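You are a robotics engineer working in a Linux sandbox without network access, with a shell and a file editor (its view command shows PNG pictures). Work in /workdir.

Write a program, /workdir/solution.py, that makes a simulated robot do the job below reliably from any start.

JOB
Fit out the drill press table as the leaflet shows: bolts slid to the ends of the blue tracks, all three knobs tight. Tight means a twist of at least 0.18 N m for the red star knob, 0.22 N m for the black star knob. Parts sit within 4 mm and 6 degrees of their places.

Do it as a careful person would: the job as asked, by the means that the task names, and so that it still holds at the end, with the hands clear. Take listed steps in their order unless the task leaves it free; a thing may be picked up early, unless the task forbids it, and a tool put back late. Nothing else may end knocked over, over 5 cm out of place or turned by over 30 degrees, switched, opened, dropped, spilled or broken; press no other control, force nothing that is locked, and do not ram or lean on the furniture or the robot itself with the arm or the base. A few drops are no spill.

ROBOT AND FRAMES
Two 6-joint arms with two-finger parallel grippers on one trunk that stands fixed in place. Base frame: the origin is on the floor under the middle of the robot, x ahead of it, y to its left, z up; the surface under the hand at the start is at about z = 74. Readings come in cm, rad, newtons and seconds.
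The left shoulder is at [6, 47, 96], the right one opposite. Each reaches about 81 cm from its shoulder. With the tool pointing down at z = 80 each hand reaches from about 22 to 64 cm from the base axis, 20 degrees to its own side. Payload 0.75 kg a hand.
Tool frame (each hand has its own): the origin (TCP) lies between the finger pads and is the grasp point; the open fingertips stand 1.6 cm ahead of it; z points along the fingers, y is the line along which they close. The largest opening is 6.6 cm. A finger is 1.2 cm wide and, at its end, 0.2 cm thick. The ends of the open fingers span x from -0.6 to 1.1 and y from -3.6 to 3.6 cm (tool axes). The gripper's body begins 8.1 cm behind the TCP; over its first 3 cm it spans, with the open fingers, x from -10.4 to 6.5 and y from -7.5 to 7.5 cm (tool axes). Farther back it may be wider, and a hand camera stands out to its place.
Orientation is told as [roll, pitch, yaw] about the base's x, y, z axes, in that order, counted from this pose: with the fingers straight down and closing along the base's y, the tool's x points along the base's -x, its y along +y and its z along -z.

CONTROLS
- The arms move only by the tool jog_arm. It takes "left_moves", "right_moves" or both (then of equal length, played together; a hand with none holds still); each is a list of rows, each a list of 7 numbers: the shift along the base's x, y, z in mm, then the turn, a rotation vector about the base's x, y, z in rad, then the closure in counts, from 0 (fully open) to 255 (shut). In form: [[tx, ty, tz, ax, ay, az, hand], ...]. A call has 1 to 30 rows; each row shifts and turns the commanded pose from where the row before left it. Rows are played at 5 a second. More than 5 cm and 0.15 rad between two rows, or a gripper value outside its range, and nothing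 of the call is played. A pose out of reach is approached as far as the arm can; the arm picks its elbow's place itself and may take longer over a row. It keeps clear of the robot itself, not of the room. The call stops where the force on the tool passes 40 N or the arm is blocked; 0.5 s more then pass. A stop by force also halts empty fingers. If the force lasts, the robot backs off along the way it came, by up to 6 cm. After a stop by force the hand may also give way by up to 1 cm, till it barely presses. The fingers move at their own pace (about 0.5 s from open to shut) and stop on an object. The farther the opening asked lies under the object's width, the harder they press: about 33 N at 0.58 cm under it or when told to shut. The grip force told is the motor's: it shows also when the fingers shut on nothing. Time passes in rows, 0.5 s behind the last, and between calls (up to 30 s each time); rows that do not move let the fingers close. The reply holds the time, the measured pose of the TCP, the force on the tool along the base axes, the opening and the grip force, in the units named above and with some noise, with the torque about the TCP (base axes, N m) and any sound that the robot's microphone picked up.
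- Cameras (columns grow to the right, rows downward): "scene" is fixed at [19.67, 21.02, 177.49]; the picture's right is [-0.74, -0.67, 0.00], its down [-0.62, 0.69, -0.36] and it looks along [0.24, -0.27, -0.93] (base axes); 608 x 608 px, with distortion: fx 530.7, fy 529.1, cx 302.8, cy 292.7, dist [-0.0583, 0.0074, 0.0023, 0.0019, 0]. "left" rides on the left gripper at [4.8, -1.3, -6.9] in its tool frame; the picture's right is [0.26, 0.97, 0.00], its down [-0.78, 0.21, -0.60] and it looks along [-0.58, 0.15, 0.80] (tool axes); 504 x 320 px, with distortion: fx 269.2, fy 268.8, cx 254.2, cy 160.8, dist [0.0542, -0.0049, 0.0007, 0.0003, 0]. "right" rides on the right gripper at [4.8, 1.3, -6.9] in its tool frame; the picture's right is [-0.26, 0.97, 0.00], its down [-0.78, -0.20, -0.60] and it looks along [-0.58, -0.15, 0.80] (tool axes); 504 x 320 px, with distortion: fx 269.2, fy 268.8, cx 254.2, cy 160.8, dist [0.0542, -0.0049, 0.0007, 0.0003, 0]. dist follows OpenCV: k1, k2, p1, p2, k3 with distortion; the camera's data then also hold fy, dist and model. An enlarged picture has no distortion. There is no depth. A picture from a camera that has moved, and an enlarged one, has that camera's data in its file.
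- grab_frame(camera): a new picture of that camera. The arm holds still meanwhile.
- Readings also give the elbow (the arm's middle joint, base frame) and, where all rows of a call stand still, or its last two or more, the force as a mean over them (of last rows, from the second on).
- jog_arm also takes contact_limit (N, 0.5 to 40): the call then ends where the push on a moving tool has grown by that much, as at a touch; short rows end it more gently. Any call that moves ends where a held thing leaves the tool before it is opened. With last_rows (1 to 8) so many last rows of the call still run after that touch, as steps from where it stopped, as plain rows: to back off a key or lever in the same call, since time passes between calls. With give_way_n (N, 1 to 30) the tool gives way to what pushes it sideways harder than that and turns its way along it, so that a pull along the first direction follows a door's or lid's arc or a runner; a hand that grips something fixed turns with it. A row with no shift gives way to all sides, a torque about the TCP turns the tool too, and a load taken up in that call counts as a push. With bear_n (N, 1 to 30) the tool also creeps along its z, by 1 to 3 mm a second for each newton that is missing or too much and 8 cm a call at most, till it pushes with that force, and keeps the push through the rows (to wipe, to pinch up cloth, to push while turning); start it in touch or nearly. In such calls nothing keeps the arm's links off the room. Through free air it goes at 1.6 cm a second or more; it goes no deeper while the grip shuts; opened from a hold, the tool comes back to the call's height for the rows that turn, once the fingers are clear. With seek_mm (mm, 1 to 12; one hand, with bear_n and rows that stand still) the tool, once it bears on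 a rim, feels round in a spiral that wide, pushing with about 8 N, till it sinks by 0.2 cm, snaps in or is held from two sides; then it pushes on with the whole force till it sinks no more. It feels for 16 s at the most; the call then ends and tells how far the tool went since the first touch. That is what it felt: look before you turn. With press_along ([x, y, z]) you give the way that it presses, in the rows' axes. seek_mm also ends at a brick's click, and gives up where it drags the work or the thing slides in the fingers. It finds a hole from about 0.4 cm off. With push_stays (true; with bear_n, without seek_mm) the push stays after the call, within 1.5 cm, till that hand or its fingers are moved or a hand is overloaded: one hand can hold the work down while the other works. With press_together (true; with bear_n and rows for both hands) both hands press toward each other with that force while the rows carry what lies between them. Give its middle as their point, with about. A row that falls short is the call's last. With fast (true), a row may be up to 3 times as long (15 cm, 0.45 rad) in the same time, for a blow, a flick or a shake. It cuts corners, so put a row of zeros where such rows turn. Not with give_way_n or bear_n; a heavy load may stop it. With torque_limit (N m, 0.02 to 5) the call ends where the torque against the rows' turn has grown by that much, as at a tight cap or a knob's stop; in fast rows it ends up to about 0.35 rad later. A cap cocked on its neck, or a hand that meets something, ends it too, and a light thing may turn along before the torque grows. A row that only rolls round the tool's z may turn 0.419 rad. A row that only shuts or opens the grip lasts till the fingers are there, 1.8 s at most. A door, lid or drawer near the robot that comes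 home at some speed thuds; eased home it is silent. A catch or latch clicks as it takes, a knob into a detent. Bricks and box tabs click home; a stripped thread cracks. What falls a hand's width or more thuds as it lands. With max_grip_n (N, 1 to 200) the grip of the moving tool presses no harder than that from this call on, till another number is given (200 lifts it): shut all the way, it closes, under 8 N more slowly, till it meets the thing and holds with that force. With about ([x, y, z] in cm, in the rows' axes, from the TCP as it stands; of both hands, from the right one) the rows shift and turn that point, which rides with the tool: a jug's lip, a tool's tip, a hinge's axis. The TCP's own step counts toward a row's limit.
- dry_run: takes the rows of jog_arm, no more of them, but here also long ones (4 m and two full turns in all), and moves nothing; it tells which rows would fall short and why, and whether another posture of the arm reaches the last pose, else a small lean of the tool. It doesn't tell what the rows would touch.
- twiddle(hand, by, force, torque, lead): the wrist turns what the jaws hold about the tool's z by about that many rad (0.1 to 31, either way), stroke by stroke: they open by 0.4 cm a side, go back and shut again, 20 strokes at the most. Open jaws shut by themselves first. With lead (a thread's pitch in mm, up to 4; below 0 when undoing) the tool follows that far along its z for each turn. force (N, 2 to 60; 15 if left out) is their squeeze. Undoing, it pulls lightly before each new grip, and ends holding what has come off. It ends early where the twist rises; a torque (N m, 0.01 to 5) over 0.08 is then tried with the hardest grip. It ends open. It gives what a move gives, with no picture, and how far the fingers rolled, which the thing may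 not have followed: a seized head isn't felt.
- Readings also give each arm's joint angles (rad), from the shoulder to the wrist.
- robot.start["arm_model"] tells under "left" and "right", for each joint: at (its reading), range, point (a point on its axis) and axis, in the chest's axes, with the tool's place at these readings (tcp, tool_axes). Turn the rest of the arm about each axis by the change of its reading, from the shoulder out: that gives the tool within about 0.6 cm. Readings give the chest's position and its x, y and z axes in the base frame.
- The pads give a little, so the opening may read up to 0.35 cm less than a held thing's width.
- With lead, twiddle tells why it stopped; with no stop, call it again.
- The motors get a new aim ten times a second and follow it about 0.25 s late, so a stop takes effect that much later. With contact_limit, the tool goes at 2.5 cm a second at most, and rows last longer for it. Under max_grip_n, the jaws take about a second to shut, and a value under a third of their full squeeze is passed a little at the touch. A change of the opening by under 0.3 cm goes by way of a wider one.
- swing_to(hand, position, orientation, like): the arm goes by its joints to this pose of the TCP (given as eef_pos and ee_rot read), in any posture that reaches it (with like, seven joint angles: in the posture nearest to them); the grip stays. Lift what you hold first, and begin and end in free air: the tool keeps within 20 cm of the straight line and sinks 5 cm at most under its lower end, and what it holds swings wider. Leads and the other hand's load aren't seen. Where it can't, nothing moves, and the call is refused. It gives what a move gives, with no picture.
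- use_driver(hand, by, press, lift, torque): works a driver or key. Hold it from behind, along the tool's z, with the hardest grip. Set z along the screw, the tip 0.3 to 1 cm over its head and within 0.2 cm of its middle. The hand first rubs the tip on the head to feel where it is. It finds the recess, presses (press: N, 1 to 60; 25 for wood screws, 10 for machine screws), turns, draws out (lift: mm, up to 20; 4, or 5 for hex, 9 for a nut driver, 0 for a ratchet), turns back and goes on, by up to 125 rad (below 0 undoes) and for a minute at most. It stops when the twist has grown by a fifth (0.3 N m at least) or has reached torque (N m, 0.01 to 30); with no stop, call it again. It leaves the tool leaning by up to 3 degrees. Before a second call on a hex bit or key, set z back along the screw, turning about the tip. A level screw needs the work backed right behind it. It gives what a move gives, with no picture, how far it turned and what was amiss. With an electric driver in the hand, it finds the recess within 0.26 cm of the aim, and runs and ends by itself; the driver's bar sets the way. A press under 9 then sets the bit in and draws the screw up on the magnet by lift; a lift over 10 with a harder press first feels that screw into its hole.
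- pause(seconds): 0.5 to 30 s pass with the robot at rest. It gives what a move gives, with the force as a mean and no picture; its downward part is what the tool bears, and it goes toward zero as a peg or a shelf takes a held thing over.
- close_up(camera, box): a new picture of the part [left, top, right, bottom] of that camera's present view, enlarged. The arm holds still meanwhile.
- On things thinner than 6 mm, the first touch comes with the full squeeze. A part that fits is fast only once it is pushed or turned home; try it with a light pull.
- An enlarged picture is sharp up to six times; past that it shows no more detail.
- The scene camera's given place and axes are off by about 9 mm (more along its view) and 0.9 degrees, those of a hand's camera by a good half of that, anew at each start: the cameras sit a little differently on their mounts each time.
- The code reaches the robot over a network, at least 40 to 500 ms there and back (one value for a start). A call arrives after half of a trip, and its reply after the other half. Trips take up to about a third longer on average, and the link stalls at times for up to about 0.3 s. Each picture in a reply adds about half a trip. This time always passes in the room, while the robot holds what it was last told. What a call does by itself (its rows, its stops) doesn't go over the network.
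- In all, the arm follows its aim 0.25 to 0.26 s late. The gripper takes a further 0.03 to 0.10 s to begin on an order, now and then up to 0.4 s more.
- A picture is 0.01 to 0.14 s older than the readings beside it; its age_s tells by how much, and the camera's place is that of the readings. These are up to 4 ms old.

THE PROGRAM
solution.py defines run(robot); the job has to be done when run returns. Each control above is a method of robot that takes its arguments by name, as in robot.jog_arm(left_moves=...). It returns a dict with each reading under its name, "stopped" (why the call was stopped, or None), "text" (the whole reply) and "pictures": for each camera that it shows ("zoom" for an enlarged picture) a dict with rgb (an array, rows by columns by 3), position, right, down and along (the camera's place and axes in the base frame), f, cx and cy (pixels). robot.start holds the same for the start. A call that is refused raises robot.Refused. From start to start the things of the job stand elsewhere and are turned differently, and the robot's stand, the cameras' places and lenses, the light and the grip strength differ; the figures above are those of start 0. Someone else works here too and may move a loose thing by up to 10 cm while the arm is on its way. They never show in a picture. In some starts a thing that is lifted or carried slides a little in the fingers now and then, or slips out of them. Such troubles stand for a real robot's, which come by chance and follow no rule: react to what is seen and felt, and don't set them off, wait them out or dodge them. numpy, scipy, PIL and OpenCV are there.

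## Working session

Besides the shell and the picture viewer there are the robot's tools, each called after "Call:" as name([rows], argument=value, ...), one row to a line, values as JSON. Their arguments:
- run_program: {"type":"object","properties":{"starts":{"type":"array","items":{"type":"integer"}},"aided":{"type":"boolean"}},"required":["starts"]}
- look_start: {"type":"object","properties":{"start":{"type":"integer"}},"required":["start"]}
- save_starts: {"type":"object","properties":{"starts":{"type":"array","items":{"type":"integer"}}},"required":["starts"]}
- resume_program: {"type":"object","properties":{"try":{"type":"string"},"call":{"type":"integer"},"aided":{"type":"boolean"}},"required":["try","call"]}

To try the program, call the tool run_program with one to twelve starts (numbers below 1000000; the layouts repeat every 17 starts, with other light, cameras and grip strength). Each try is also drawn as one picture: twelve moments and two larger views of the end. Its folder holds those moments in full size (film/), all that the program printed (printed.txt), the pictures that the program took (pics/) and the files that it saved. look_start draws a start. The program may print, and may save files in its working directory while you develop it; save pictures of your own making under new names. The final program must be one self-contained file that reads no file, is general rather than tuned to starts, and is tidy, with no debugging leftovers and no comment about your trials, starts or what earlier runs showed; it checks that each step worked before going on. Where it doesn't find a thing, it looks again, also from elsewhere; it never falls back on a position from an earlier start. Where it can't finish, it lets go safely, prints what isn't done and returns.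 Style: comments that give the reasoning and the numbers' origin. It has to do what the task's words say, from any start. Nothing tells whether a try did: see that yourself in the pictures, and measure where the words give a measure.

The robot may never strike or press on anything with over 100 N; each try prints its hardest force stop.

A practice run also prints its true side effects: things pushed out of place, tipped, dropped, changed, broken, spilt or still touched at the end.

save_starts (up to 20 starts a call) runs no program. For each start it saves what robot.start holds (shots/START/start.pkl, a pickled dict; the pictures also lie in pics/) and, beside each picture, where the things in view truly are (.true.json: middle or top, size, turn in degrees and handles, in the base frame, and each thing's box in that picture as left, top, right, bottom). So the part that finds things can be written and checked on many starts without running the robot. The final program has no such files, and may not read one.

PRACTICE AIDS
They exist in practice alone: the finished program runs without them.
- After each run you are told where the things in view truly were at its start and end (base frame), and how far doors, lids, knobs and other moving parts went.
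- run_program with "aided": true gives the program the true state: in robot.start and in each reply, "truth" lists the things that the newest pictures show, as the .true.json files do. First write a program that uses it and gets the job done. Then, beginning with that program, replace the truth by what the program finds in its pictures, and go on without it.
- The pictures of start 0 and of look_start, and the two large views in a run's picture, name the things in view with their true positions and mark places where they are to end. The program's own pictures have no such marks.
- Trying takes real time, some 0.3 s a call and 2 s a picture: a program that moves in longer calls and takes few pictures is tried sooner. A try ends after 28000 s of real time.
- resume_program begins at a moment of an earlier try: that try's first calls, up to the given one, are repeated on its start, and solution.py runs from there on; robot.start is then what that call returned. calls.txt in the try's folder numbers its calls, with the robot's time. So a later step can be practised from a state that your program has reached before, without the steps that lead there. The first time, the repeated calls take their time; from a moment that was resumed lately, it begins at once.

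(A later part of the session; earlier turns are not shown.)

```bash
cd /workdir; cat src/d_edges.py src/e_belief.py src/g_search.py
```

```text
# ---------------------------------------------------------------- pictures

def colour_of(rgb):
    logs = np.log(np.maximum(rgb, 0) + 6)  # the 6 tames the grain in the blacks
    return np.stack([logs.mean(-1), logs[..., 0] - logs[..., 1],
                     logs[..., 2] - logs[..., 1]], -1)


class Picture:
    """A picture with its lens. The camera's axes are right, down and along."""

    def __init__(self, data, camera):
        self.camera, self.rgb = camera, np.asarray(data["rgb"], np.float32)
        self.size = np.array(self.rgb.shape[1::-1])
        self.f = np.array([data["f"], data.get("fy", data["f"])])
        self.centre = np.array([data["cx"], data["cy"]])
        self.dist = data.get("dist", [0] * 5)
        self.read = pose(squared([data[k] for k in ("right", "down", "along")]),
                         data["position"])
        self.covered = np.zeros((1, 1), bool)  # a coarse mask of what stands before the lens

    def project(self, points):
        """Pixels of points in the camera's axes; far outside where not in view."""
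        z = np.maximum(points[..., 2], 0.5)
        x, y = (np.clip(points[..., i] / z, -1.6, 1.6) for i in (0, 1))
        k1, k2, p1, p2 = self.dist[:4]
        r = x * x + y * y
        gain = 1 + k1 * r + k2 * r * r
        pixels = self.centre + self.f * np.stack(
            [x * gain + 2 * p1 * x * y + p2 * (r + 2 * x * x),
             y * gain + 2 * p2 * x * y + p1 * (r + 2 * y * y)], -1)
        return np.where(points[..., 2:] > 0.5, pixels, -1e4)

    def shows(self, pixels, border=0):
        return ((pixels >= border) & (pixels <= self.size - 1 - border)).all(-1)

    def cover(self, things):
        """Mark the pixels that these things hide, and a margin for their models' errors."""
        pixels = (np.indices((63, 40)).T.reshape(-1, 2) + 0.5) * self.size / (63, 40)
        rays = np.c_[(pixels - self.centre) / self.f, np.ones(len(pixels))]
        rays[:, :2] -= (self.project(rays) - pixels) / self.f  # undoes the distortion
        depth = render(staged(things, self.camera), rays)[0].reshape(40, 63)
        self.covered = ndimage.binary_dilation(depth < FAR, iterations=2)

    def clear(self, pixels):
        cells = np.clip(pixels / self.size, 0, 0.999)[..., ::-1] * self.covered.shape
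        return self.shows(pixels) & ~self.covered[tuple(np.moveaxis(cells.astype(int), -1, 0))]

    def sample(self, pixels):
        pixels = pixels.astype(np.float32)
        return cv2.remap(self.rgb, pixels[..., 0], pixels[..., 1], cv2.INTER_CUBIC,
                         borderMode=cv2.BORDER_REPLICATE)


def staged(things, camera, x=None):
    """A scene for a camera: each known thing's shape, its pose in the camera and its up."""
    back = inv(camera.pose(x))
    return [(t.shape, back @ t.pose(x), t.pose(x)[2, :3]) for t in things if t.known]


def render(scene, rays):
    """Depth and expected colour along rays."""
    depth, colour = np.full(len(rays), FAR), np.tile(PALETTE[0], (len(rays), 1))
    for shape, T, up in scene:
        d, paint, normal = shape.cast(inv(T)[:3, 3], rays @ T[:3, :3])
        hit = d < depth
        depth[hit], colour[hit] = d[hit], PALETTE[paint[hit]]
        colour[hit, 0] += SHADE[paint[hit]] * (np.maximum(normal[hit] @ up, 0) - 1)
    return depth, colour


def likeliest(score, covariance, count):
    """The step that scores best for its likelihood, by draws that close in on it."""
    draws, best = np.random.default_rng(0), np.zeros(6)
    root = np.linalg.cholesky(covariance + 1e-12 * np.eye(6))
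    for size in (1.0, 0.5, 0.25, 0.12):
        tried = np.r_[[best], best + size * draws.normal(size=(count, 6))]
        best = tried[(score(tried @ root.T, size) - 0.003 * (tried ** 2).sum(1)).argmax()]
    return root @ best


class Patch:
    """The colours that a shape and its surroundings should show, at points strewn over it."""

    WEIGHT = np.array([1, 2.5, 2.5])  # hue counts for more: shadows leave it alone

    def __init__(self, picture, shape, T, scene):
        self.picture, self.T = picture, T
        border = np.array([1, 1, 0]) * (0.5 + 0.1 * shape.radius)
        seen = apply(T, np.random.default_rng(0).uniform(
            shape.low - border, shape.high + border, (500, 3)))
        rays = seen / np.maximum(seen[:, 2:], 0.5)
        depth = shape.cast(inv(T)[:3, 3], rays @ T[:3, :3])[0][:, None]
        self.points = apply(inv(T), np.where(depth < FAR, rays * depth, seen))
        self.colours = render(scene, rays)[1][:, :3] * self.WEIGHT

    def likeness(self, steps, size=None):
        """How the picture correlates with them after each step; less if little is in view."""
        moved = self.points @ Rotation.from_rotvec(steps[:, 3:]).as_matrix().transpose(0, 2, 1)
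        pixels = self.picture.project(apply(self.T, moved + steps[:, None, :3]))
        clear = self.picture.clear(pixels)[..., None]
        a, b = ((c - (c * clear).sum(1, keepdims=True) / (clear.sum(1, keepdims=True) + 1e-6))
                * clear for c in (colour_of(self.picture.sample(pixels)) * self.WEIGHT,
                                  self.colours))
        return ((a * b).sum((1, 2)) / np.sqrt((a * a).sum((1, 2)) * (b * b).sum((1, 2)) + 1e-6)
                * np.minimum(1, clear.mean((1, 2)) / 0.4))


class Edges:
    """Points on those edges of a shape that should show, and where they do show."""

    SPACING = 5  # pixels between points; each is averaged over as many
    FLANK = 2.5  # pixels from an edge at which its two colours are read

    def __init__(self, picture, shape, T, scene):
        self.picture = picture
        outlines = [(s, line) for s in shape.solids if s.sharp for line in s.edges(inv(T)[:3, 3])]
        points, along, lines = self.strew(outlines, T)
        seen = apply(T, points)
        pixels = picture.project(seen)
        along = unit(picture.project(apply(T, points + 0.01 * along)) - pixels)
        across = np.c_[-along[:, 1], along[:, 0]]
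        rays = np.concatenate([seen / seen[:, 2:] + np.c_[across * s / picture.f, 0 * lines]
                               for s in (-self.FLANK, -0.5, 0.5, self.FLANK)])
        depth, colour = render(scene, rays)
        gap = depth.reshape(4, -1)[1:3] - seen[:, 2]
        far_a, a, b, far_b = colour.reshape(4, -1, 4)
        # Kept: not hidden, with a contrast, and with no other edge close beside it.
        keep = ((gap.min(0) > -0.3) & (gap.min(0) < 0.3) & (abs(b - a).max(1) > 0.17)
                & (abs(far_a - a).max(1) < 0.2) & (abs(far_b - b).max(1) < 0.2))
        self.points, self.lines, self.pixels = points[keep], lines[keep], pixels[keep]
        self.across, self.depth = across[keep], seen[keep, 2]
        self.contrast = (b - a)[keep, :3]
        self.stray = np.hypot(a[keep, 3], b[keep, 3])
        self.telling = np.array([s.telling for s, _ in outlines])[self.lines]

    def strew(self, outlines, T):
        picture, found = self.picture, [np.zeros((0, 7))]
        for number, (_, line) in enumerate(outlines):
            if len(line) == 2:  # in pieces, since one end may lie far out of view
                line = np.linspace(*line, 25)
            pixels = picture.project(apply(T, line))
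            inside = picture.shows(pixels, -150)
            run = np.r_[0, np.cumsum(norm(np.diff(pixels, axis=0)) * inside[1:] * inside[:-1])]
            count = int(run[-1] / self.SPACING + 0.5)
            if count:
                at = (np.arange(count) + 0.5) * run[-1] / count
                i = np.searchsorted(run, at) - 1
                piece = line[i + 1] - line[i]
                found.append(np.c_[line[i] + piece * ((at - run[i]) / np.diff(run)[i])[:, None],
                                   unit(piece), np.full(count, number)])
        found = np.concatenate(found)
        found = found[picture.shows(picture.project(apply(T, found[:, :3])), 5)]
        return found[:, :3], found[:, 3:6], found[:, 6].astype(int)

    def slopes(self, T):
        """Pixels across each edge for a small step of the shape, in its own axes."""
        seen = apply(T, self.points)
        g = self.across * self.picture.f / seen[:, 2:]
        g = np.c_[g, -(g * seen[:, :2]).sum(1) / seen[:, 2]] @ T[:3, :3]
        return np.c_[g, np.cross(self.points, g)]

    def moved(self, T):
        """Pixels by which each point has moved across its edge with the shape at T."""
        return ((self.picture.project(apply(T, self.points)) - self.pixels) * self.across).sum(1)

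    def scan(self, reach):
        """Score the steps in colour within reach pixels of each point, by half pixels."""
        flank = int(2 * self.FLANK)
        s = np.arange(-2 * reach - flank, 2 * reach + flank + 1) / 2
        line = self.pixels[:, None] + self.across[:, None] * s[:, None]
        along = self.across[:, None, ::-1] * (1, -1)
        rgb = sum(self.picture.sample(line + k * along) for k in range(-2, 3)) / 5
        steep = ndimage.convolve1d(norm(np.gradient(rgb, axis=1)), [0.25, 0.5, 0.25], axis=1)
        before, here, after = (steep[:, flank + k:len(s) - flank + k] for k in (-1, 0, 1))
        a, b = rgb[:, :-2 * flank], rgb[:, 2 * flank:]
        found, wanted = colour_of(b) - colour_of(a), self.contrast[:, None]
        # Shade gathers in slots and at a thing's foot. It deepens a step and washes out its hue.
        deeper = np.maximum(0, (found[..., 0] - wanted[..., 0]) * np.sign(wanted[..., 0]))
        hue = (0.05 + 0.25 * abs(wanted[..., 1:]).max(-1) + self.stray[:, None] ** 3 / 2
               + 0.1 * deeper)
        spread = np.stack([self.stray[:, None] + 0.25 * abs(wanted[..., 0]) + 0.6 * deeper,
                           hue, hue], -1)
        agrees = np.where(self.stray[:, None] < 1,  # at a mirror, any step will do
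                          (found * Patch.WEIGHT * unit(wanted * Patch.WEIGHT)).sum(-1),
                          norm(found * Patch.WEIGHT))
        crisp = here / (norm(b - a) + 10)  # a shadow's border is soft, an edge is not
        self.score = (np.exp(-0.5 * (((found - wanted) / spread) ** 2).sum(-1))
                      * np.clip(agrees / 0.3, 0, 1) * np.clip(crisp / 0.1, 0, 1) ** 2
                      * (here >= before) * (here > after) * (here > 1.5))
        self.offsets = s[flank:-flank] + 0.25 * (before - after) / np.minimum(
            before - 2 * here + after, -1e-6)
        self.reach = reach

    def vote(self, slopes, covariance):
        """The offsets of the likely pose that most points agree on."""
        def votes(steps, size):
            slack = max(3.0, 0.6 * size * self.reach)
            score = ndimage.gaussian_filter1d(ndimage.maximum_filter1d(
                self.score ** 0.5, int(slack), axis=1), slack / 3, axis=1)
            at = np.rint(2 * (steps @ slopes.T + self.reach)).astype(int)
            return (score[np.arange(len(slopes)), np.clip(at, 0, 4 * self.reach)]
                    * (abs(at - 2 * self.reach) <= 2 * self.reach)).mean(1)
        return slopes @ likeliest(votes, covariance, 600)

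    def pick(self, expected, width):
        """The best step near the expected offsets, and whether there is one."""
        grid = np.arange(-2 * self.reach, 2 * self.reach + 1) / 2
        score = self.score * np.exp(-0.5 * ((grid - expected[:, None]) / width) ** 2)
        return self.offsets[np.arange(len(score)), score.argmax(1)], score.max(1) > 0.08


# ---------------------------------------------------------------- belief

class Belief:
    """A Kalman filter over the corrections to all poses and calibrations."""

    def __init__(self):
        self.x, self.P = np.zeros(0), np.zeros((0, 0))

    def add(self, spread):
        slots = len(self.x) + np.arange(len(spread))
        self.x, self.P = np.pad(self.x, (0, len(slots))), np.pad(self.P, (0, len(slots)))
        self.reset(slots, spread)
        return slots

    def reset(self, slots, spread):
        self.x[slots] = self.P[slots] = self.P[:, slots] = 0
        self.P[slots, slots] = np.square(spread)

    def fade(self, slots, kept, noise):
        self.x[slots] *= kept
        self.P[slots] *= kept
        self.P[:, slots] *= kept
        self.P[np.ix_(slots, slots)] += noise

    def derivative(self, function, x, slots):
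        """How a pose steps, in its own axes, with each correction."""
        back, result = inv(function(x)), np.zeros((6, len(x)))
        for i in set(slots):
            T = back @ function(x + 1e-4 * (np.arange(len(x)) == i))
            result[:, i] = np.r_[T[:3, 3], T[2, 1], T[0, 2], T[1, 0]] / 1e-4
        return result

    def updated(self, x, H, misses, weights):
        """The belief after measurements that were linearised at x."""
        A = H.T @ (H * weights[:, None])
        P = np.linalg.solve(np.eye(len(x)) + self.P @ A, self.P)
        return self.x + P @ (H.T @ (weights * misses) + A @ (x - self.x)), (P + P.T) / 2


class Frame:
    """Something with an uncertain pose, in the room or riding on a parent."""

    def __init__(self, belief, base=np.eye(4), spread=np.zeros(6), parent=None):
        self.belief, self.own = belief, belief.add(np.zeros(6))
        self.put(base, spread, parent)

    def put(self, base, spread, parent=None):
        self.base, self.parent = base, parent
        self.belief.reset(self.own, spread)

    def loosen(self, spread, frame=None):
        """Allow for a slip, given along and about its own axes or those of a pose."""
        T = np.eye(4) if frame is None else inv(self.pose()) @ frame
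        R = T[:3, :3]
        root = np.block([[R, np.cross(T[:3, 3], R.T).T], [0 * R, R]]) * spread
        self.belief.fade(self.own, 1.0, root @ root.T)

    def slots(self):
        return np.r_[self.own, self.parent.slots()] if self.parent else self.own

    def local(self, x=None):
        return self.base @ step((self.belief.x if x is None else x)[self.own])

    def pose(self, x=None):
        return self.parent.pose(x) @ self.local(x) if self.parent else self.local(x)


class Thing(Frame):
    """A part of the job. Until it has been found, its place is not known."""

    def __init__(self, belief, name, shape):
        super().__init__(belief)
        self.name, self.shape, self.known = name, shape, False
        self.least = 0.37  # the share of its edges below which it counts as gone

    def put(self, base, spread, parent=None):
        super().put(base, spread, parent)
        self.known = True

    def resting(self, slack):
        """The spread of a pose that may be off by slack cm, but lies flat on its support."""
        return slack * np.array([1, 1, 0.005, 0.0005, 0.0005, min(0.2, 1 / self.shape.radius)])

    def supports(self):
        """What it rides on, down to the thing on the bench or the arm."""
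        below = self.parent.supports() if isinstance(self.parent, Thing) else []
        return [self.parent, *below] if self.parent else []


def sight(picture, thing, T):
    """Take in that a search found the thing at T, to about 6 mm across the line of sight."""
    belief, camera = thing.belief, picture.camera
    D = belief.derivative(lambda x: inv(camera.pose(x)) @ thing.pose(x), belief.x,
                          np.r_[thing.slots(), camera.slots()])
    miss = step_of(inv(thing.pose()) @ T)
    ray = unit(apply(inv(thing.pose()), camera.pose()[:3, 3]))
    across = np.eye(3) - np.outer(ray, ray)
    belief.x, belief.P = belief.updated(
        belief.x, np.r_[across @ D[:3], D[5:]],
        np.r_[across @ miss[:3], wrap(miss[5], thing.shape.period)],
        1 / np.array([0.6, 0.6, 0.6, 0.8 / thing.shape.radius]) ** 2)


def align(picture, thing, others):
    """Fit a thing to a picture; the belief is left as it is.

    Returns the share of the expected edge points that were found, or None if
    too little of the thing is in view to tell, and the belief after the fit.
    """
    belief, camera = thing.belief, picture.camera
    slots = np.r_[thing.slots(), camera.slots()]
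    things = [thing] + [t for t in others if t is not thing]

    def in_camera(x):
        return inv(camera.pose(x)) @ thing.pose(x)

    def by_edges(x, P):
        for attempt in range(4):
            T = in_camera(x)
            edges = Edges(picture, thing.shape, T, staged(things, camera, x))
            if len(edges.points) < 10:
                return None, x, P
            D, slopes = belief.derivative(in_camera, x, slots), edges.slopes(T)
            covariance = D @ P @ D.T
            doubt = np.sqrt(((slopes @ covariance) * slopes).sum(1).max())
            edges.scan(int(np.clip(3 * doubt, 6 if attempt == 1 else 3, 60)))
            expected = edges.vote(slopes, covariance) if doubt > 1.5 else np.zeros(len(slopes))
            width = (2.0 + 0.05 * edges.reach, 3.0, 1.5, 1.5)[attempt]
            offsets, found = edges.pick(expected, width)
            # An edge is located to 0.25 px and modelled to 0.12 mm. Its points share
            # these errors, so a whole edge counts as no more than four points.
            sigma = np.hypot(0.25, 0.012 * picture.f[0] / edges.depth)
            count = np.bincount(edges.lines, found)[edges.lines]
            weights = found * np.minimum(1, 4 / (count + 1e-6)) / sigma ** 2
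            misses, off = offsets, offsets - expected
            for scale in (width, width / 2, 0, 0):
                robust = 1 / (1 + (off / np.maximum(scale, 2 * sigma)) ** 2)
                x, P = belief.updated(x, slopes @ D, misses, weights * robust)
                misses = off = offsets - edges.moved(in_camera(x))
            if attempt and abs(offsets - misses).max() < 1:
                break
        # Long edges count less in the share, so that a part slid along them is noticed.
        found &= abs(misses) < 0.5 + 2.5 * sigma
        share = np.average(found, weights=np.bincount(edges.lines)[edges.lines] ** -0.5)
        if edges.telling.sum() > 7:
            # Where there is only wood, its grain passes for a third of these points.
            share = min(share, max(0.01, 1.5 * found[edges.telling].mean() - 0.5))
        return share, x, P

    x, P = belief.x, belief.P
    D = belief.derivative(in_camera, x, slots)
    covariance = D @ P @ D.T + 1e-12 * np.eye(6)
    doubt = np.sqrt(np.diag(covariance) @ np.repeat([0.5, 0.5 * thing.shape.radius ** 2], 3))
    near = 0.05 + 0.025 * thing.shape.radius
    if doubt < 2 * near:
        return by_edges(x, P)
    # Edges are easily mistaken for each other from far off. So the colours lead the way too.
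    patch = Patch(picture, thing.shape, in_camera(x),
                  staged([t for t in things if t is thing or t.name != "fingers"], camera))
    jump = P @ D.T @ np.linalg.solve(covariance, likeliest(patch.likeness, covariance, 400))
    led = by_edges(x + jump, P * (near / doubt) ** 2)
    return led if (led[0] or 0) > 0.8 else max(led, by_edges(x, P), key=lambda fit: fit[0] or 0)

# ---------------------------------------------------------------- search

class Survey:
    """One picture, laid flat on a grid over the bench, to find things anywhere in it."""

    PITCH = 0.5
    GRID = grid(np.arange(12, 92, PITCH), np.arange(-75, 80, PITCH))

    def __init__(self, picture):
        self.picture, self.layers = picture, {}
        self.back = inv(picture.camera.pose())
        # The mat is the commonest colour in the middle of the bench. Its brightness
        # is followed from place to place, as the light falls off.
        colour, seen = self.layer(0)
        middle = seen & (abs(self.GRID[..., 0] - 45) < 20) & (abs(self.GRID[..., 1]) < 55)
        sample = colour[middle & (colour[..., 1] < 0.1)][::7]
        if len(sample) < 50:
            raise Failed("the picture does not show the bench")
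        guesses = sample[::len(sample) // 50]
        near = (abs(sample - guesses[:, None]) < (0.2, 0.04, 0.04)).all(-1)
        self.mat = sample[near[near.sum(1).argmax()]].mean(0)
        self.bare = seen & (abs(colour - self.mat) < (0.6, 0.08, 0.08)).all(-1)
        self.light = (ndimage.gaussian_filter((colour[..., 0] - self.mat[0]) * self.bare, 12)
                      / (ndimage.gaussian_filter(self.bare * 1.0, 12) + 0.02))

    def layer(self, height):
        """The colours over the grid at this height, and where the picture shows them."""
        if height not in self.layers:
            pixels = self.picture.project(apply(self.back, self.GRID + (BENCH + height) * UP))
            self.layers[height] = colour_of(self.picture.sample(pixels)), self.picture.clear(pixels)
        return self.layers[height]

    def likeness(self, paint, height):
        colour, seen = self.layer(height)
        off = colour - self.mat - PALETTE[paint, :3]
        off[..., 0] -= self.light
        hue = 0.06 + 0.25 * abs(PALETTE[paint, 1:3]).max()
        return np.where(seen, 1 / (1 + ((off / (1.3 * PALETTE[paint, 3], hue, hue)) ** 2).sum(-1)
                                   ** 2 / 4), 0.2).astype(np.float32)

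    def candidates(self, shape, floor=0.0, count=4):
        """Likely poses of a shape: its colours from above, with other colours around."""
        points, paints, border = shape.from_above(min(0.5, shape.radius / 8), 1.2)
        away, nearest = cKDTree(points[:, :2]).query(border[:, :2])
        border[:, 2] = points[nearest, 2]
        # Only the foot of a tall thing counts, as the rest may reach out of the picture.
        low = points[:, 2] < 4
        points, paints, border = points[low], paints[low], border[low[nearest] & (away > 0.6)]
        groups = [(p, points[paints == p], min(1, 8 * (paints == p).mean())) for p in set(paints)]
        groups += [(np.bincount(paints).argmax(), border, -1), (PAINT["bench"], border, 0.6)]
        draws, probes, maps = np.random.default_rng(0), [], {}
        pad = int((shape.radius + 3) / self.PITCH)
        for paint, places, weight in groups:
            places = draws.permutation(places)[:int(60 * abs(weight)) + 1]
            for place in places:
                key = paint, round(floor + place[2])
                if key not in maps:
                    maps[key] = np.pad(self.likeness(*key), pad)
                probes.append((maps[key], place, np.float32(weight / len(places))))
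        rows, columns = self.GRID.shape[:2]
        best, yaws = np.full((rows, columns), -FAR), np.zeros((rows, columns))
        for yaw in np.arange(0, shape.period, 0.7 / shape.radius / (1 + (shape.radius < 3))):
            score, R = np.zeros((rows, columns), np.float32), turn(UP * yaw)
            for likeness, place, weight in probes:
                i, j = pad + np.rint((R @ place)[:2] / self.PITCH).astype(int)
                score += weight * likeness[i:i + rows, j:j + columns]
            yaws[score > best], best = yaw, np.maximum(best, score)
        peaks = np.argwhere((best == ndimage.maximum_filter(best, 9)) & (best > 0.45))
        return [level(*self.GRID[i, j, :2], BENCH + floor, yaws[i, j])
                for i, j in sorted(peaks, key=lambda peak: -best[tuple(peak)])[:count]]

    def bench(self):
        """The outline of the bench: the hull of the largest stretch of bare mat."""
        labels = ndimage.label(ndimage.binary_opening(self.bare, iterations=2))[0]
        largest = labels == np.bincount(labels.ravel())[1:].argmax() + 1
        places = self.GRID[largest]
        return places[ConvexHull(places[:, :2]).vertices] + BENCH * UP
```

```bash
cd /workdir; cat src/h_cell.py src/i_handle.py
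```

```text
# ---------------------------------------------------------------- the work place

class Cell:
    """The robot and the things on its bench: looking, finding and moving about."""

    def __init__(self, robot):
        self.robot, self.belief = robot, Belief()
        self.arms = [Arm(robot, self.belief, side) for side in ("left", "right")]
        self.view = Picture(robot.start["pictures"]["scene"], None)
        self.camera = Frame(self.belief, self.view.read, [0.9, 0.9, 1.5, 0.016, 0.016, 0.016])
        self.things, self.table, self.outline = [], None, None

    def add(self, kind, *details, **more):
        self.things.append(kind(self.belief, *details, **more))
        return self.things[-1]

    # ---- looking

    def picture(self, point=None, size=None):
        """From the scene camera, like Arm.picture."""
        if point is None:
            return Picture(self.robot.grab_frame(camera="scene")["pictures"]["scene"], self.camera)
        return Picture(enlarge(self.robot, "scene", self.view,
                               apply(inv(self.camera.pose()), point), size), self.camera)

    def scenery(self):
        return self.things + [arm.jaws for arm in self.arms]

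    def fit(self, picture, thing, least, slips=(np.zeros(6),), frame=None):
        """Take in how a thing shows, if at least this share of its edges is found.

        It may have slipped, by the spreads given in rising order. A wrong pose can
        find half of the edges, so a larger slip must fit better than that, and
        clearly better than a smaller one.
        Returns whether it was found, or None if the picture does not cover its place.
        """
        belief, best = self.belief, None
        before = belief.x, belief.P
        for number, slip in enumerate(slips):
            belief.P = before[1].copy()
            thing.loosen(slip, frame)
            share, *after = align(picture, thing, self.scenery())
            if share is None and not number:
                belief.P = before[1]
                return None
            if (share or 0) >= least:
                best, least = after, share + 0.12
            least = max(least, 0.55)
            if best and least > 0.87:
                break
        belief.x, belief.P = best or before
        return bool(best)

    def calibrate(self, arm):
        """Find the camera's mount from where the fingers show, open and nearly shut."""
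        found = []
        for gap, point in ((OPENING, None), (2.5, apply(arm.pose(), TIP / 2 * UP))):
            arm.grip(gap)
            picture = arm.picture(point, 4.5)
            picture.cover([])
            found.append(self.fit(picture, arm.jaws, 0.7))
        arm.grip(OPENING)
        return all(found)

    def confirm(self, eye, picture, thing, T, support):
        """Score by edges and colours that the thing lies at T, either way round.

        Returns the score, which is 2 at best, and the state of the belief if it does.
        """
        belief, shape, pictures = self.belief, thing.shape, [picture]
        middle = apply(T, shape.high[2] / 2 * UP)
        if shape.radius * picture.f[0] < 30 * norm(middle - picture.camera.pose()[:3, 3]):
            pictures = [eye.picture(middle, 2 * shape.radius + 6)]
        elif any(solid.telling for solid in shape.solids):
            pictures.append(eye.picture(middle, 12))
        before, results = self.state(thing), [(0, None)]
        for flip in (0, np.pi) if shape.period > 4 else (0,):
            X = T @ level(0, 0, 0, flip)
            thing.put(inv(support.pose()) @ X if support else X, thing.resting(4), support)
            sight(pictures[0], thing, X)
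            least = 1
            for shot in pictures:
                share, belief.x, belief.P = align(shot, thing, self.scenery())
                least = min(least, share or 0)
            alike = Patch(pictures[0], shape, inv(picture.camera.pose()) @ thing.pose(),
                          staged(self.things, picture.camera)).likeness(np.zeros((1, 6)))[0]
            if least > 0.42 and alike > 0.3:
                results.append((least + alike, self.state(thing)))
            self.restore(thing, before)
        return max(results, key=lambda result: result[0])

    def state(self, thing):
        return self.belief.x.copy(), self.belief.P.copy(), thing.base, thing.parent, thing.known

    def restore(self, thing, state):
        self.belief.x, self.belief.P = state[0].copy(), state[1].copy()
        thing.base, thing.parent, thing.known = state[2:]

    def search(self, eye, survey, things, support=None):
        """Look for these things all over a picture: on the bench, or on top of a support."""
        picture = survey.picture
        floor = support.pose()[2, 3] - BENCH + DECKS[support.shape] if support else 0.0
        for thing in things:
            others = [t for t in self.things if t.known and thing not in t.supports()
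                      and t not in ((support, *support.supports()) if support else ())]
            best, kept = 0.9, None
            for T in survey.candidates(thing.shape, floor):
                # The leaflet's drawings look like the parts, and one knob like the other.
                ray = apply(inv(picture.camera.pose()), T[None, :3, 3] + thing.shape.high[2] * UP)
                if (best > 1.45 or render(staged(others, picture.camera), ray)[0][0] < FAR
                        or any(norm(T[:3, 3] - t.pose()[:3, 3]) < 2.5 for t in others)
                        or support and support.shape.hull.distance(
                            apply(inv(support.pose()), T[None, :3, 3])) > 1):
                    continue
                score, state = self.confirm(eye, picture, thing, T, support)
                if score > best:
                    best, kept = score, state
            if kept:
                self.restore(thing, kept)

    def find(self, things, needed=True):
        """Search from the scene camera, then with each hand over its half of the bench."""
        def scan(eye):
            survey = Survey(eye.picture())
            if self.outline is None:
                self.outline = apply(inv(self.camera.pose()), survey.bench())
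            self.search(eye, survey, [thing for thing in things if not thing.known])
            for support in self.things:  # a small thing may have fallen on a large one
                if support.known and support.shape in DECKS:
                    self.search(eye, survey, [thing for thing in things if not thing.known
                                              and thing.shape not in DECKS and needed], support)
            return all(thing.known for thing in things)

        for thing in things:
            thing.known = False
        for arm in self.arms:
            self.park(arm)
        if scan(self) or not needed:
            return
        for (out, swing), arm in itertools.product(
                ((30, 0.9), (46, 0.8), (30, 0.2), (46, 0.3), (42, -0.2)), self.arms):
            heading = -swing * np.sign(arm.chain.shoulder[1])
            place = apply(level(*arm.chain.shoulder[:2], BENCH + 24, heading), (out, 0, 0))
            self.travel(arm, pointing(place, heading, -0.15))
            if scan(arm):
                return
        raise Failed(f"the {next(t.name for t in things if not t.known)} is not to be seen")

    def spot(self, picture, thing, close=False):
        """Fit a thing and what it lies on, and notice if one of them has been moved.

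        A close-up may hold too little of a thing to outvote a shadow or a reflection.
        """
        base, *upper = *thing.supports()[::-1], thing
        for loose in (base, *upper[-1:]):
            slack = 0.15 if loose.shape is BOLT and loose.parent else 0.8  # in a pocket or track
            if self.fit(picture, loose, loose.least - 0.12 * close,
                        (loose.resting(0.04), loose.resting(slack))) is False:
                raise Lost(loose)

    def hover(self, arm, thing, aside=0.0):
        """Hold a hand's camera over a thing, so that it shows between the open fingers."""
        place = thing.pose()[:3, 3]
        heading = np.arctan2(*(place - arm.chain.shoulder)[1::-1]) + aside
        self.travel(arm, arm.drawn_in(pointing(place, heading, 0) @ shift(8, 0, -20), 4.0))

    def recognise(self, thing):
        """Whether a thing lies about where it is thought to, as seen from one of two sides."""
        arm = min(self.arms, key=lambda arm: norm(thing.pose()[:3, 3] - arm.chain.shoulder))
        for aside in () if arm.held else (0.7, -0.7):
            self.hover(arm, thing, aside)
            if thing.parent:
                self.spot(arm.picture(), thing.supports()[-1])
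            picture = arm.picture(apply(thing.pose(), thing.shape.high[2] / 2 * UP),
                                  2 * thing.shape.radius + 6)
            if self.fit(picture, thing, 0.55, (thing.resting(0.15), thing.resting(0.8))):
                return True
        return False

    # ---- moving about

    def obstacles(self, *skipped):
        return np.concatenate([apply(t.pose(), t.shape.top) for t in self.things
                               if t.known and t not in skipped] + [np.zeros((0, 3))])

    @staticmethod
    def clearance(T, gap, points, load=None):
        """The room around the hand at T. The fingers, placed by sight, need 7 mm less."""
        points = apply(inv(T), points[norm(points - T[:3, 3]) < 30])
        room = [solid.distance(points) for solid in HAND]
        room += [solid.distance(points) + 0.7 for solid in jaws_shape(round(gap, 2)).solids]
        if load:
            room.append(load.shape.hull.distance(apply(inv(load.local()), points)))
        return min(*room, apply(T, HAND[0].corners)[:, 2].min() - BENCH, off_platform(T) + 1.5)

    def park(self, arm):
        """Fold an arm at its own side, out of the way and out of the scene camera's view."""
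        if not arm.parked:
            heading = 0.9 * np.sign(arm.chain.shoulder[1])
            place = apply(level(*arm.chain.shoulder[:2], BENCH + 26, heading), (26, 0, 0))
            self.travel(arm, pointing(place, heading, 0), alone=False)
            arm.parked = True

    def travel(self, arm, T, alone=True):
        """Go up, over and down to T, no higher than is needed to stay clear."""
        for other in self.arms:
            if alone and other is not arm:
                self.park(other)
        arm.parked, points, load = False, self.obstacles(arm.held), arm.held
        hull = apply(load.local(), load.shape.hull.corners) if load else np.array([TIP * UP])
        for attempt in range(3):
            start = arm.pose()
            hang = max(-(hull @ X[2, :3]).min() for X in (start, T))
            # Loose parts stand up to 6 cm high, also where they are not known to be.
            for height, inward in itertools.product((7.5, 11, 15, 21), (0, 0.3, 0.6)):
                up, over = (arm.drawn_in(shift(z=max(0, BENCH + height + hang - X[2, 3])) @ X)
                            for X in (start, T))
                a, b = arm.joints_for(up), arm.joints_for(over)
                share = np.linspace(0, 1, int(abs(b - a).max() / 0.06) + 2)[:, None]
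                across = a + (b - a) * share + np.sin(np.pi * share) * inward * np.array(
                    [0, -1, 1.3, 0, -0.3, 0])
                poses = [arm.pose(q=q) for q in across]
                if all(self.clearance(X, arm.gap, points, load) > min(
                        2.5, 0.9 + 0.3 * min(norm(X[:3, 3] - Y[:3, 3]) for Y in (up, over)))
                       and apply(X, hull)[:, 2].min() > BENCH + 6.5 for X in poses):
                    break
            else:
                raise Failed("there is no clear way for the hand")
            if norm(up[:3, 3] - start[:3, 3]) > 0.5:
                arm.follow(arm.line(up))
            arm.anchor(a)
            if arm.follow(list(across[2::2]) + [b] + arm.line(T, over)):
                return
        raise Failed("the arm is blocked on its way")



# ---------------------------------------------------------------- picking and placing

LEANS = np.radians([0, 10, 18, 25, 31, 36])  # a leaning tool reaches up to 12 cm farther
SEATED = np.array([0.1, 0.1, 0.03, 0.005, 0.005, 0.02])  # the play of a part in its seat
SLIP = np.array([0.3, 0.02, 0.3, 0.008, 0.08, 0.008])  # between the pads, in the tool's axes
# Where to aim in turn, in cm, when a part does not go in: within the fits' chamfers.
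FEELERS = 0.12 * np.array([(0, 0), (0, 0), (1, 0), (-1, 0), (0, 1), (0, -1)])


class Part(Thing):
    """A thing that is handled, and the ways in which the fingers may hold it.

    The pads close over width, on the point middle, side cm to the camera's side
    of the TCP. The fingertips then reach down to the height toe. Setting the
    part down on its way counts as much as detour in strain.
    """

    def __init__(self, belief, name, shape, width, middle, toe, headings, side=0.3,
                 opening=OPENING, detour=1.0):
        self.width, self.opening, self.detour = width, opening, detour
        self.middle, self.toe = np.array(middle, float), toe
        bites = (middle[2] - toe - (TIP_ENDS[1, 0] - side) * np.sin(LEANS)) / np.cos(LEANS)
        self.deepest = np.array([pointing(middle, heading, lean) @ shift(-side, 0, bite - TIP)
                                 for heading in np.radians(headings)
                                 for lean, bite in zip(LEANS, bites)])
        self.leaning = np.tile(LEANS > 0, len(headings))
        self.turns = np.array([level(0, 0, 0, a) for a in np.arange(0, 6.2, shape.period)])
        self.seat = self.entrance = None  # where it belongs, and where it is put in
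        self.grip = self.origin = None  # the number of the last grip, and where that took it from
        super().__init__(belief, name, shape)

    def put(self, base, spread, parent=None):
        super().put(base, spread, parent)
        if not isinstance(parent, Arm):  # only on the board is there room below a part's foot
            raised = parent is not None and parent.shape is BOARD
            self.grips = shift(z=0 if raised else max(0, -self.toe - 0.03)) @ self.deepest

    def put_back(self):
        """A part that has left the fingers is first looked for where it was taken from."""
        self.put(self.origin.local, self.resting(0.2), self.origin.host)

    def pad(self):
        """The point of the tool that grips it."""
        return apply(inv(self.grips[self.grip]), self.middle)

    def askew(self, yaw):
        """How much of a turn counts. A star or a ring may be turned anyhow."""
        return wrap(yaw, self.shape.period) * (self.shape.period > 1.1)

    def engaged(self):
        """Whether it is a bolt in its track or a knob on its thread, and so cannot be lifted."""
        x, y, z = self.seat.miss(self)[:3]
        if self.entrance:
            return np.hypot(x, z) < 0.5 and 0.5 > y > TRACK_MOUTH - FENCE_Y - 0.5
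        return self.seat.upright and np.hypot(x, y) < 0.4 and -0.5 < z < self.seat.entry

    def seated(self):
        """Whether it is in its seat, with room to spare on the task's 4 mm and 6 degrees."""
        miss = self.seat.miss(self)
        if self.entrance:  # the track sets a bolt's turn, and the fence will stand it upright
            return norm(miss[:3]) < 0.3 and miss[1] > -0.17
        return norm(miss[:3]) < 0.3 and norm(miss[3:]) < 0.08


class Seat:
    """A place on a host, or on the bench.

    A part meets it entry cm above the place, and is clearly in trial cm further
    down. Beside the place, the host rises ground cm above the part's foot.
    """

    def __init__(self, host, local, entry=0.0, ground=0.0, trial=0.5, upright=False):
        self.host, self.local, self.upright = host, local, upright
        self.entry, self.ground, self.trial = entry, ground, trial

    def pose(self, x=0.0, y=0.0, z=0.0):
        return (self.host.pose() if self.host else np.eye(4)) @ self.local @ shift(x, y, z)

    def on_table(self):
        """Its pose in the table's axes, once its host is in place."""
        return self.host.seat.on_table() @ self.local if self.host.seat else self.local

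    def miss(self, part):
        """How far a part is shifted and turned from here."""
        T = inv(self.pose()) @ part.pose()
        return step_of(T @ level(0, 0, 0, part.askew(yaw_of(T)) - yaw_of(T)))


class Handler(Cell):
    """Picks parts up and sets them down, guided by the hand's camera."""

    def holding(self, part, places, upright=False, margin=0.3):
        """The strain of holding a part at these places: by arm, place and grip."""
        poses = places[..., None, :, :] @ part.grips
        cost = np.array([arm.chain.strain(poses, margin) for arm in self.arms])
        return np.where(part.leaning & upright, np.inf, cost)

    def choose(self, part, targets, costs):
        """The best arm, target and grip for which there is room, and their cost.

        The costs are those of holding the part at the targets: by arm, target and grip.
        """
        def has_room(T, points):
            return self.clearance(T, part.opening, points) > 0.75

        here, points = part.pose(), self.obstacles()
        picking = self.holding(part, here)
        if part.parent in self.arms:
            picking[:] = np.inf
            picking[self.arms.index(part.parent), part.grip] = 0
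        else:
            picking[:, [not has_room(here @ grip, points) for grip in part.grips]] = np.inf
        total, points = costs + picking[:, None], self.obstacles(part)
        for index in np.argsort(total, None)[:min(400, np.isfinite(total).sum())]:
            a, target, g = np.unravel_index(index, total.shape)
            if has_room(shift(z=max(0, -part.toe)) @ targets[target] @ part.grips[g], points):
                return self.arms[a], target, g, total.flat[index]
        return None, None, None, np.inf

    def fetch(self, part, targets, costs):
        """Pick a part up for the best of the targets. Returns the arm and the target's number."""
        for _ in range(4):
            arm, target, grip = self.choose(part, targets, costs)[:3]
            if not arm:
                raise Failed(f"no hand can take the {part.name} where it has to go")
            part.grip = grip
            if arm.held or self.grasp(arm, part):
                return arm, target
        raise Failed(f"the {part.name} could not be gripped")

    def grasp(self, arm, part):
        """Shut the fingers on a part. False if it was elsewhere, or they missed it."""
        planned, grip, pad = part.pose(), part.grips[part.grip], part.pad()

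        def stayed():
            moved = step_of(inv(planned) @ part.pose())
            return norm(moved[:3]) < 1.2 and abs(moved[5]) < 0.25

        self.travel(arm, arm.drawn_in(planned @ grip @ shift(1.5, 0, -7)))
        arm.grip(part.opening)
        self.spot(arm.picture(), part)
        if not stayed():
            return False
        # Look again with the fingertips just above it, where little is left to go wrong.
        arm.settle(shift(z=part.shape.high[2] - part.toe + 0.9) @ part.pose() @ grip, pad, 0.15)
        self.spot(arm.picture(apply(part.pose(), part.middle), 2 * part.shape.radius + 4),
                  part, close=True)
        if not stayed():
            return False
        arm.settle(part.pose() @ grip, pad, (0.14, 0.14, 0.1), 3)
        return norm(arm.miss(part.pose() @ grip, pad)[:3]) < 0.3 and self.shut(arm, part)

    @staticmethod
    def shut(arm, part):
        """If the fingers meet the part, it rides in the hand from now on, squared up by the pads."""
        arm.grip(0)
        if not -0.5 < arm.gap - part.width < 0.5:
            arm.grip(part.opening)
            return False
        seen, grip = inv(arm.pose()) @ part.pose(), part.grips[part.grip]
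        held = pose(turn([0, turn_of((seen @ grip)[:3, :3])[1], 0]) @ grip[:3, :3].T)
        held[:3, 3] = apply(seen, part.middle) * (1, 0, 1) - held[:3, :3] @ part.middle
        arm.held, part.origin = part, Seat(part.parent, part.local())
        part.put(held, np.zeros(6), arm)
        part.loosen([0.1, 0.04, 0.05, 0.015, 0.02, 0.03], arm.pose() @ shift(*part.pad()))
        return True

    def watch(self, arm, seat, size=None):
        """Look at the held part and at its seat, since either may have moved."""
        part = arm.held
        picture = arm.picture(apply(part.pose(), part.shape.high[2] / 3 * UP) if size else None, size)
        if (not self.fit(picture, part, part.least, np.outer((0.04, 1, 3), SLIP),
                         arm.pose() @ shift(*part.pad()))
                and seat in (part.seat, part.entrance)):  # it can be set aside without that
            raise Failed(f"the {part.name} is not to be made out in the hand")
        if seat.host:
            base, *upper = *seat.host.supports()[::-1], seat.host
            self.spot(picture, base, close=bool(size))
            for thing in upper:
                self.fit(picture, thing, 0.55)

    def aim(self, arm, seat, lift):
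        """Of the part's turns that look alike, the one that is held best above its seat."""
        poses = seat.pose(z=lift) @ arm.held.turns @ inv(arm.held.local())
        costs = arm.chain.strain(poses, -0.4)
        if np.isinf(costs.min()):
            raise Failed(f"the hand does not reach the {arm.held.name}'s place")
        return arm.held.turns[costs.argmin()]

    def lower(self, arm, seat):
        """Guide the held part into its seat, down to where it is to be let go."""
        part, size = arm.held, 2 * arm.held.shape.radius + 4
        facing = self.aim(arm, seat, seat.entry)

        def goal(height, aside=(0, 0)):
            return seat.pose(*aside, height) @ facing @ inv(part.local())

        def below(height):
            self.watch(arm, seat, size)
            return seat.miss(part)[2] < height

        self.travel(arm, arm.drawn_in(goal(seat.entry + 4)))
        self.watch(arm, seat)
        for aside in FEELERS:
            arm.settle(goal(seat.entry + 0.7, aside), part.local()[:3, 3])
            self.watch(arm, seat, size)
            # A knob stops on its thread, all else before the fingertips touch down.
            toe = apply(inv(part.local()), TIP_ENDS)[:, 2].min()
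            end = seat.entry - 0.1 if seat.upright else max(0, seat.ground + 0.12 - toe)
            depth = seat.entry - end
            arm.glide(goal(seat.entry, aside), part.local()[:3, 3], min(depth + 0.1, seat.trial))
            if not below(seat.entry - seat.trial + 0.3 if depth > 0.25 else end + 0.35):
                continue
            if depth < seat.trial:
                return
            arm.follow(arm.line(goal(end - 0.1, aside), pitch=0.8), 0.8, onward=True)
            if below(end + 0.35):
                return
        raise Failed(f"the {part.name} does not go into its place")

    @staticmethod
    def release(arm, seat, spread, gap):
        """Open the fingers; the part should now lie in this seat."""
        part, arm.held = arm.held, None
        yaw = yaw_of(inv(seat.pose()) @ part.pose())
        part.put(seat.local @ level(0, 0, 0, yaw - part.askew(yaw)), spread, seat.host)
        arm.grip(gap)

    def let_go(self, arm, seat, spread=SEATED):
        arm.relax()
        self.release(arm, seat, spread, min(arm.held.width + 1.6, OPENING))
        arm.follow(arm.line(shift(z=4) @ arm.pose()), 1.5)
        arm.grip(OPENING)

    def inspect(self, arm, part):
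        """Measure where a part has come to lie, in a close-up with it just above the fingertips."""
        middle = apply(part.pose(), part.shape.high[2] / 2 * UP)
        x, _, z = apply(inv(arm.pose()), middle)
        far = max(z + 1.5, part.shape.radius + 4)
        arm.follow(arm.line(arm.drawn_in(arm.pose() @ shift(x + 0.36 * far - 2.3, 0, z - far))))
        picture = arm.picture(middle, 2 * part.shape.radius + 6)
        if part.parent:
            self.spot(picture, part.supports()[-1], close=True)
        if not self.fit(picture, part, 0.5, np.outer((0, 1), [0.4, 0.4, 0.4, 0.1, 0.1, 0.1])):
            raise Lost(part)
```

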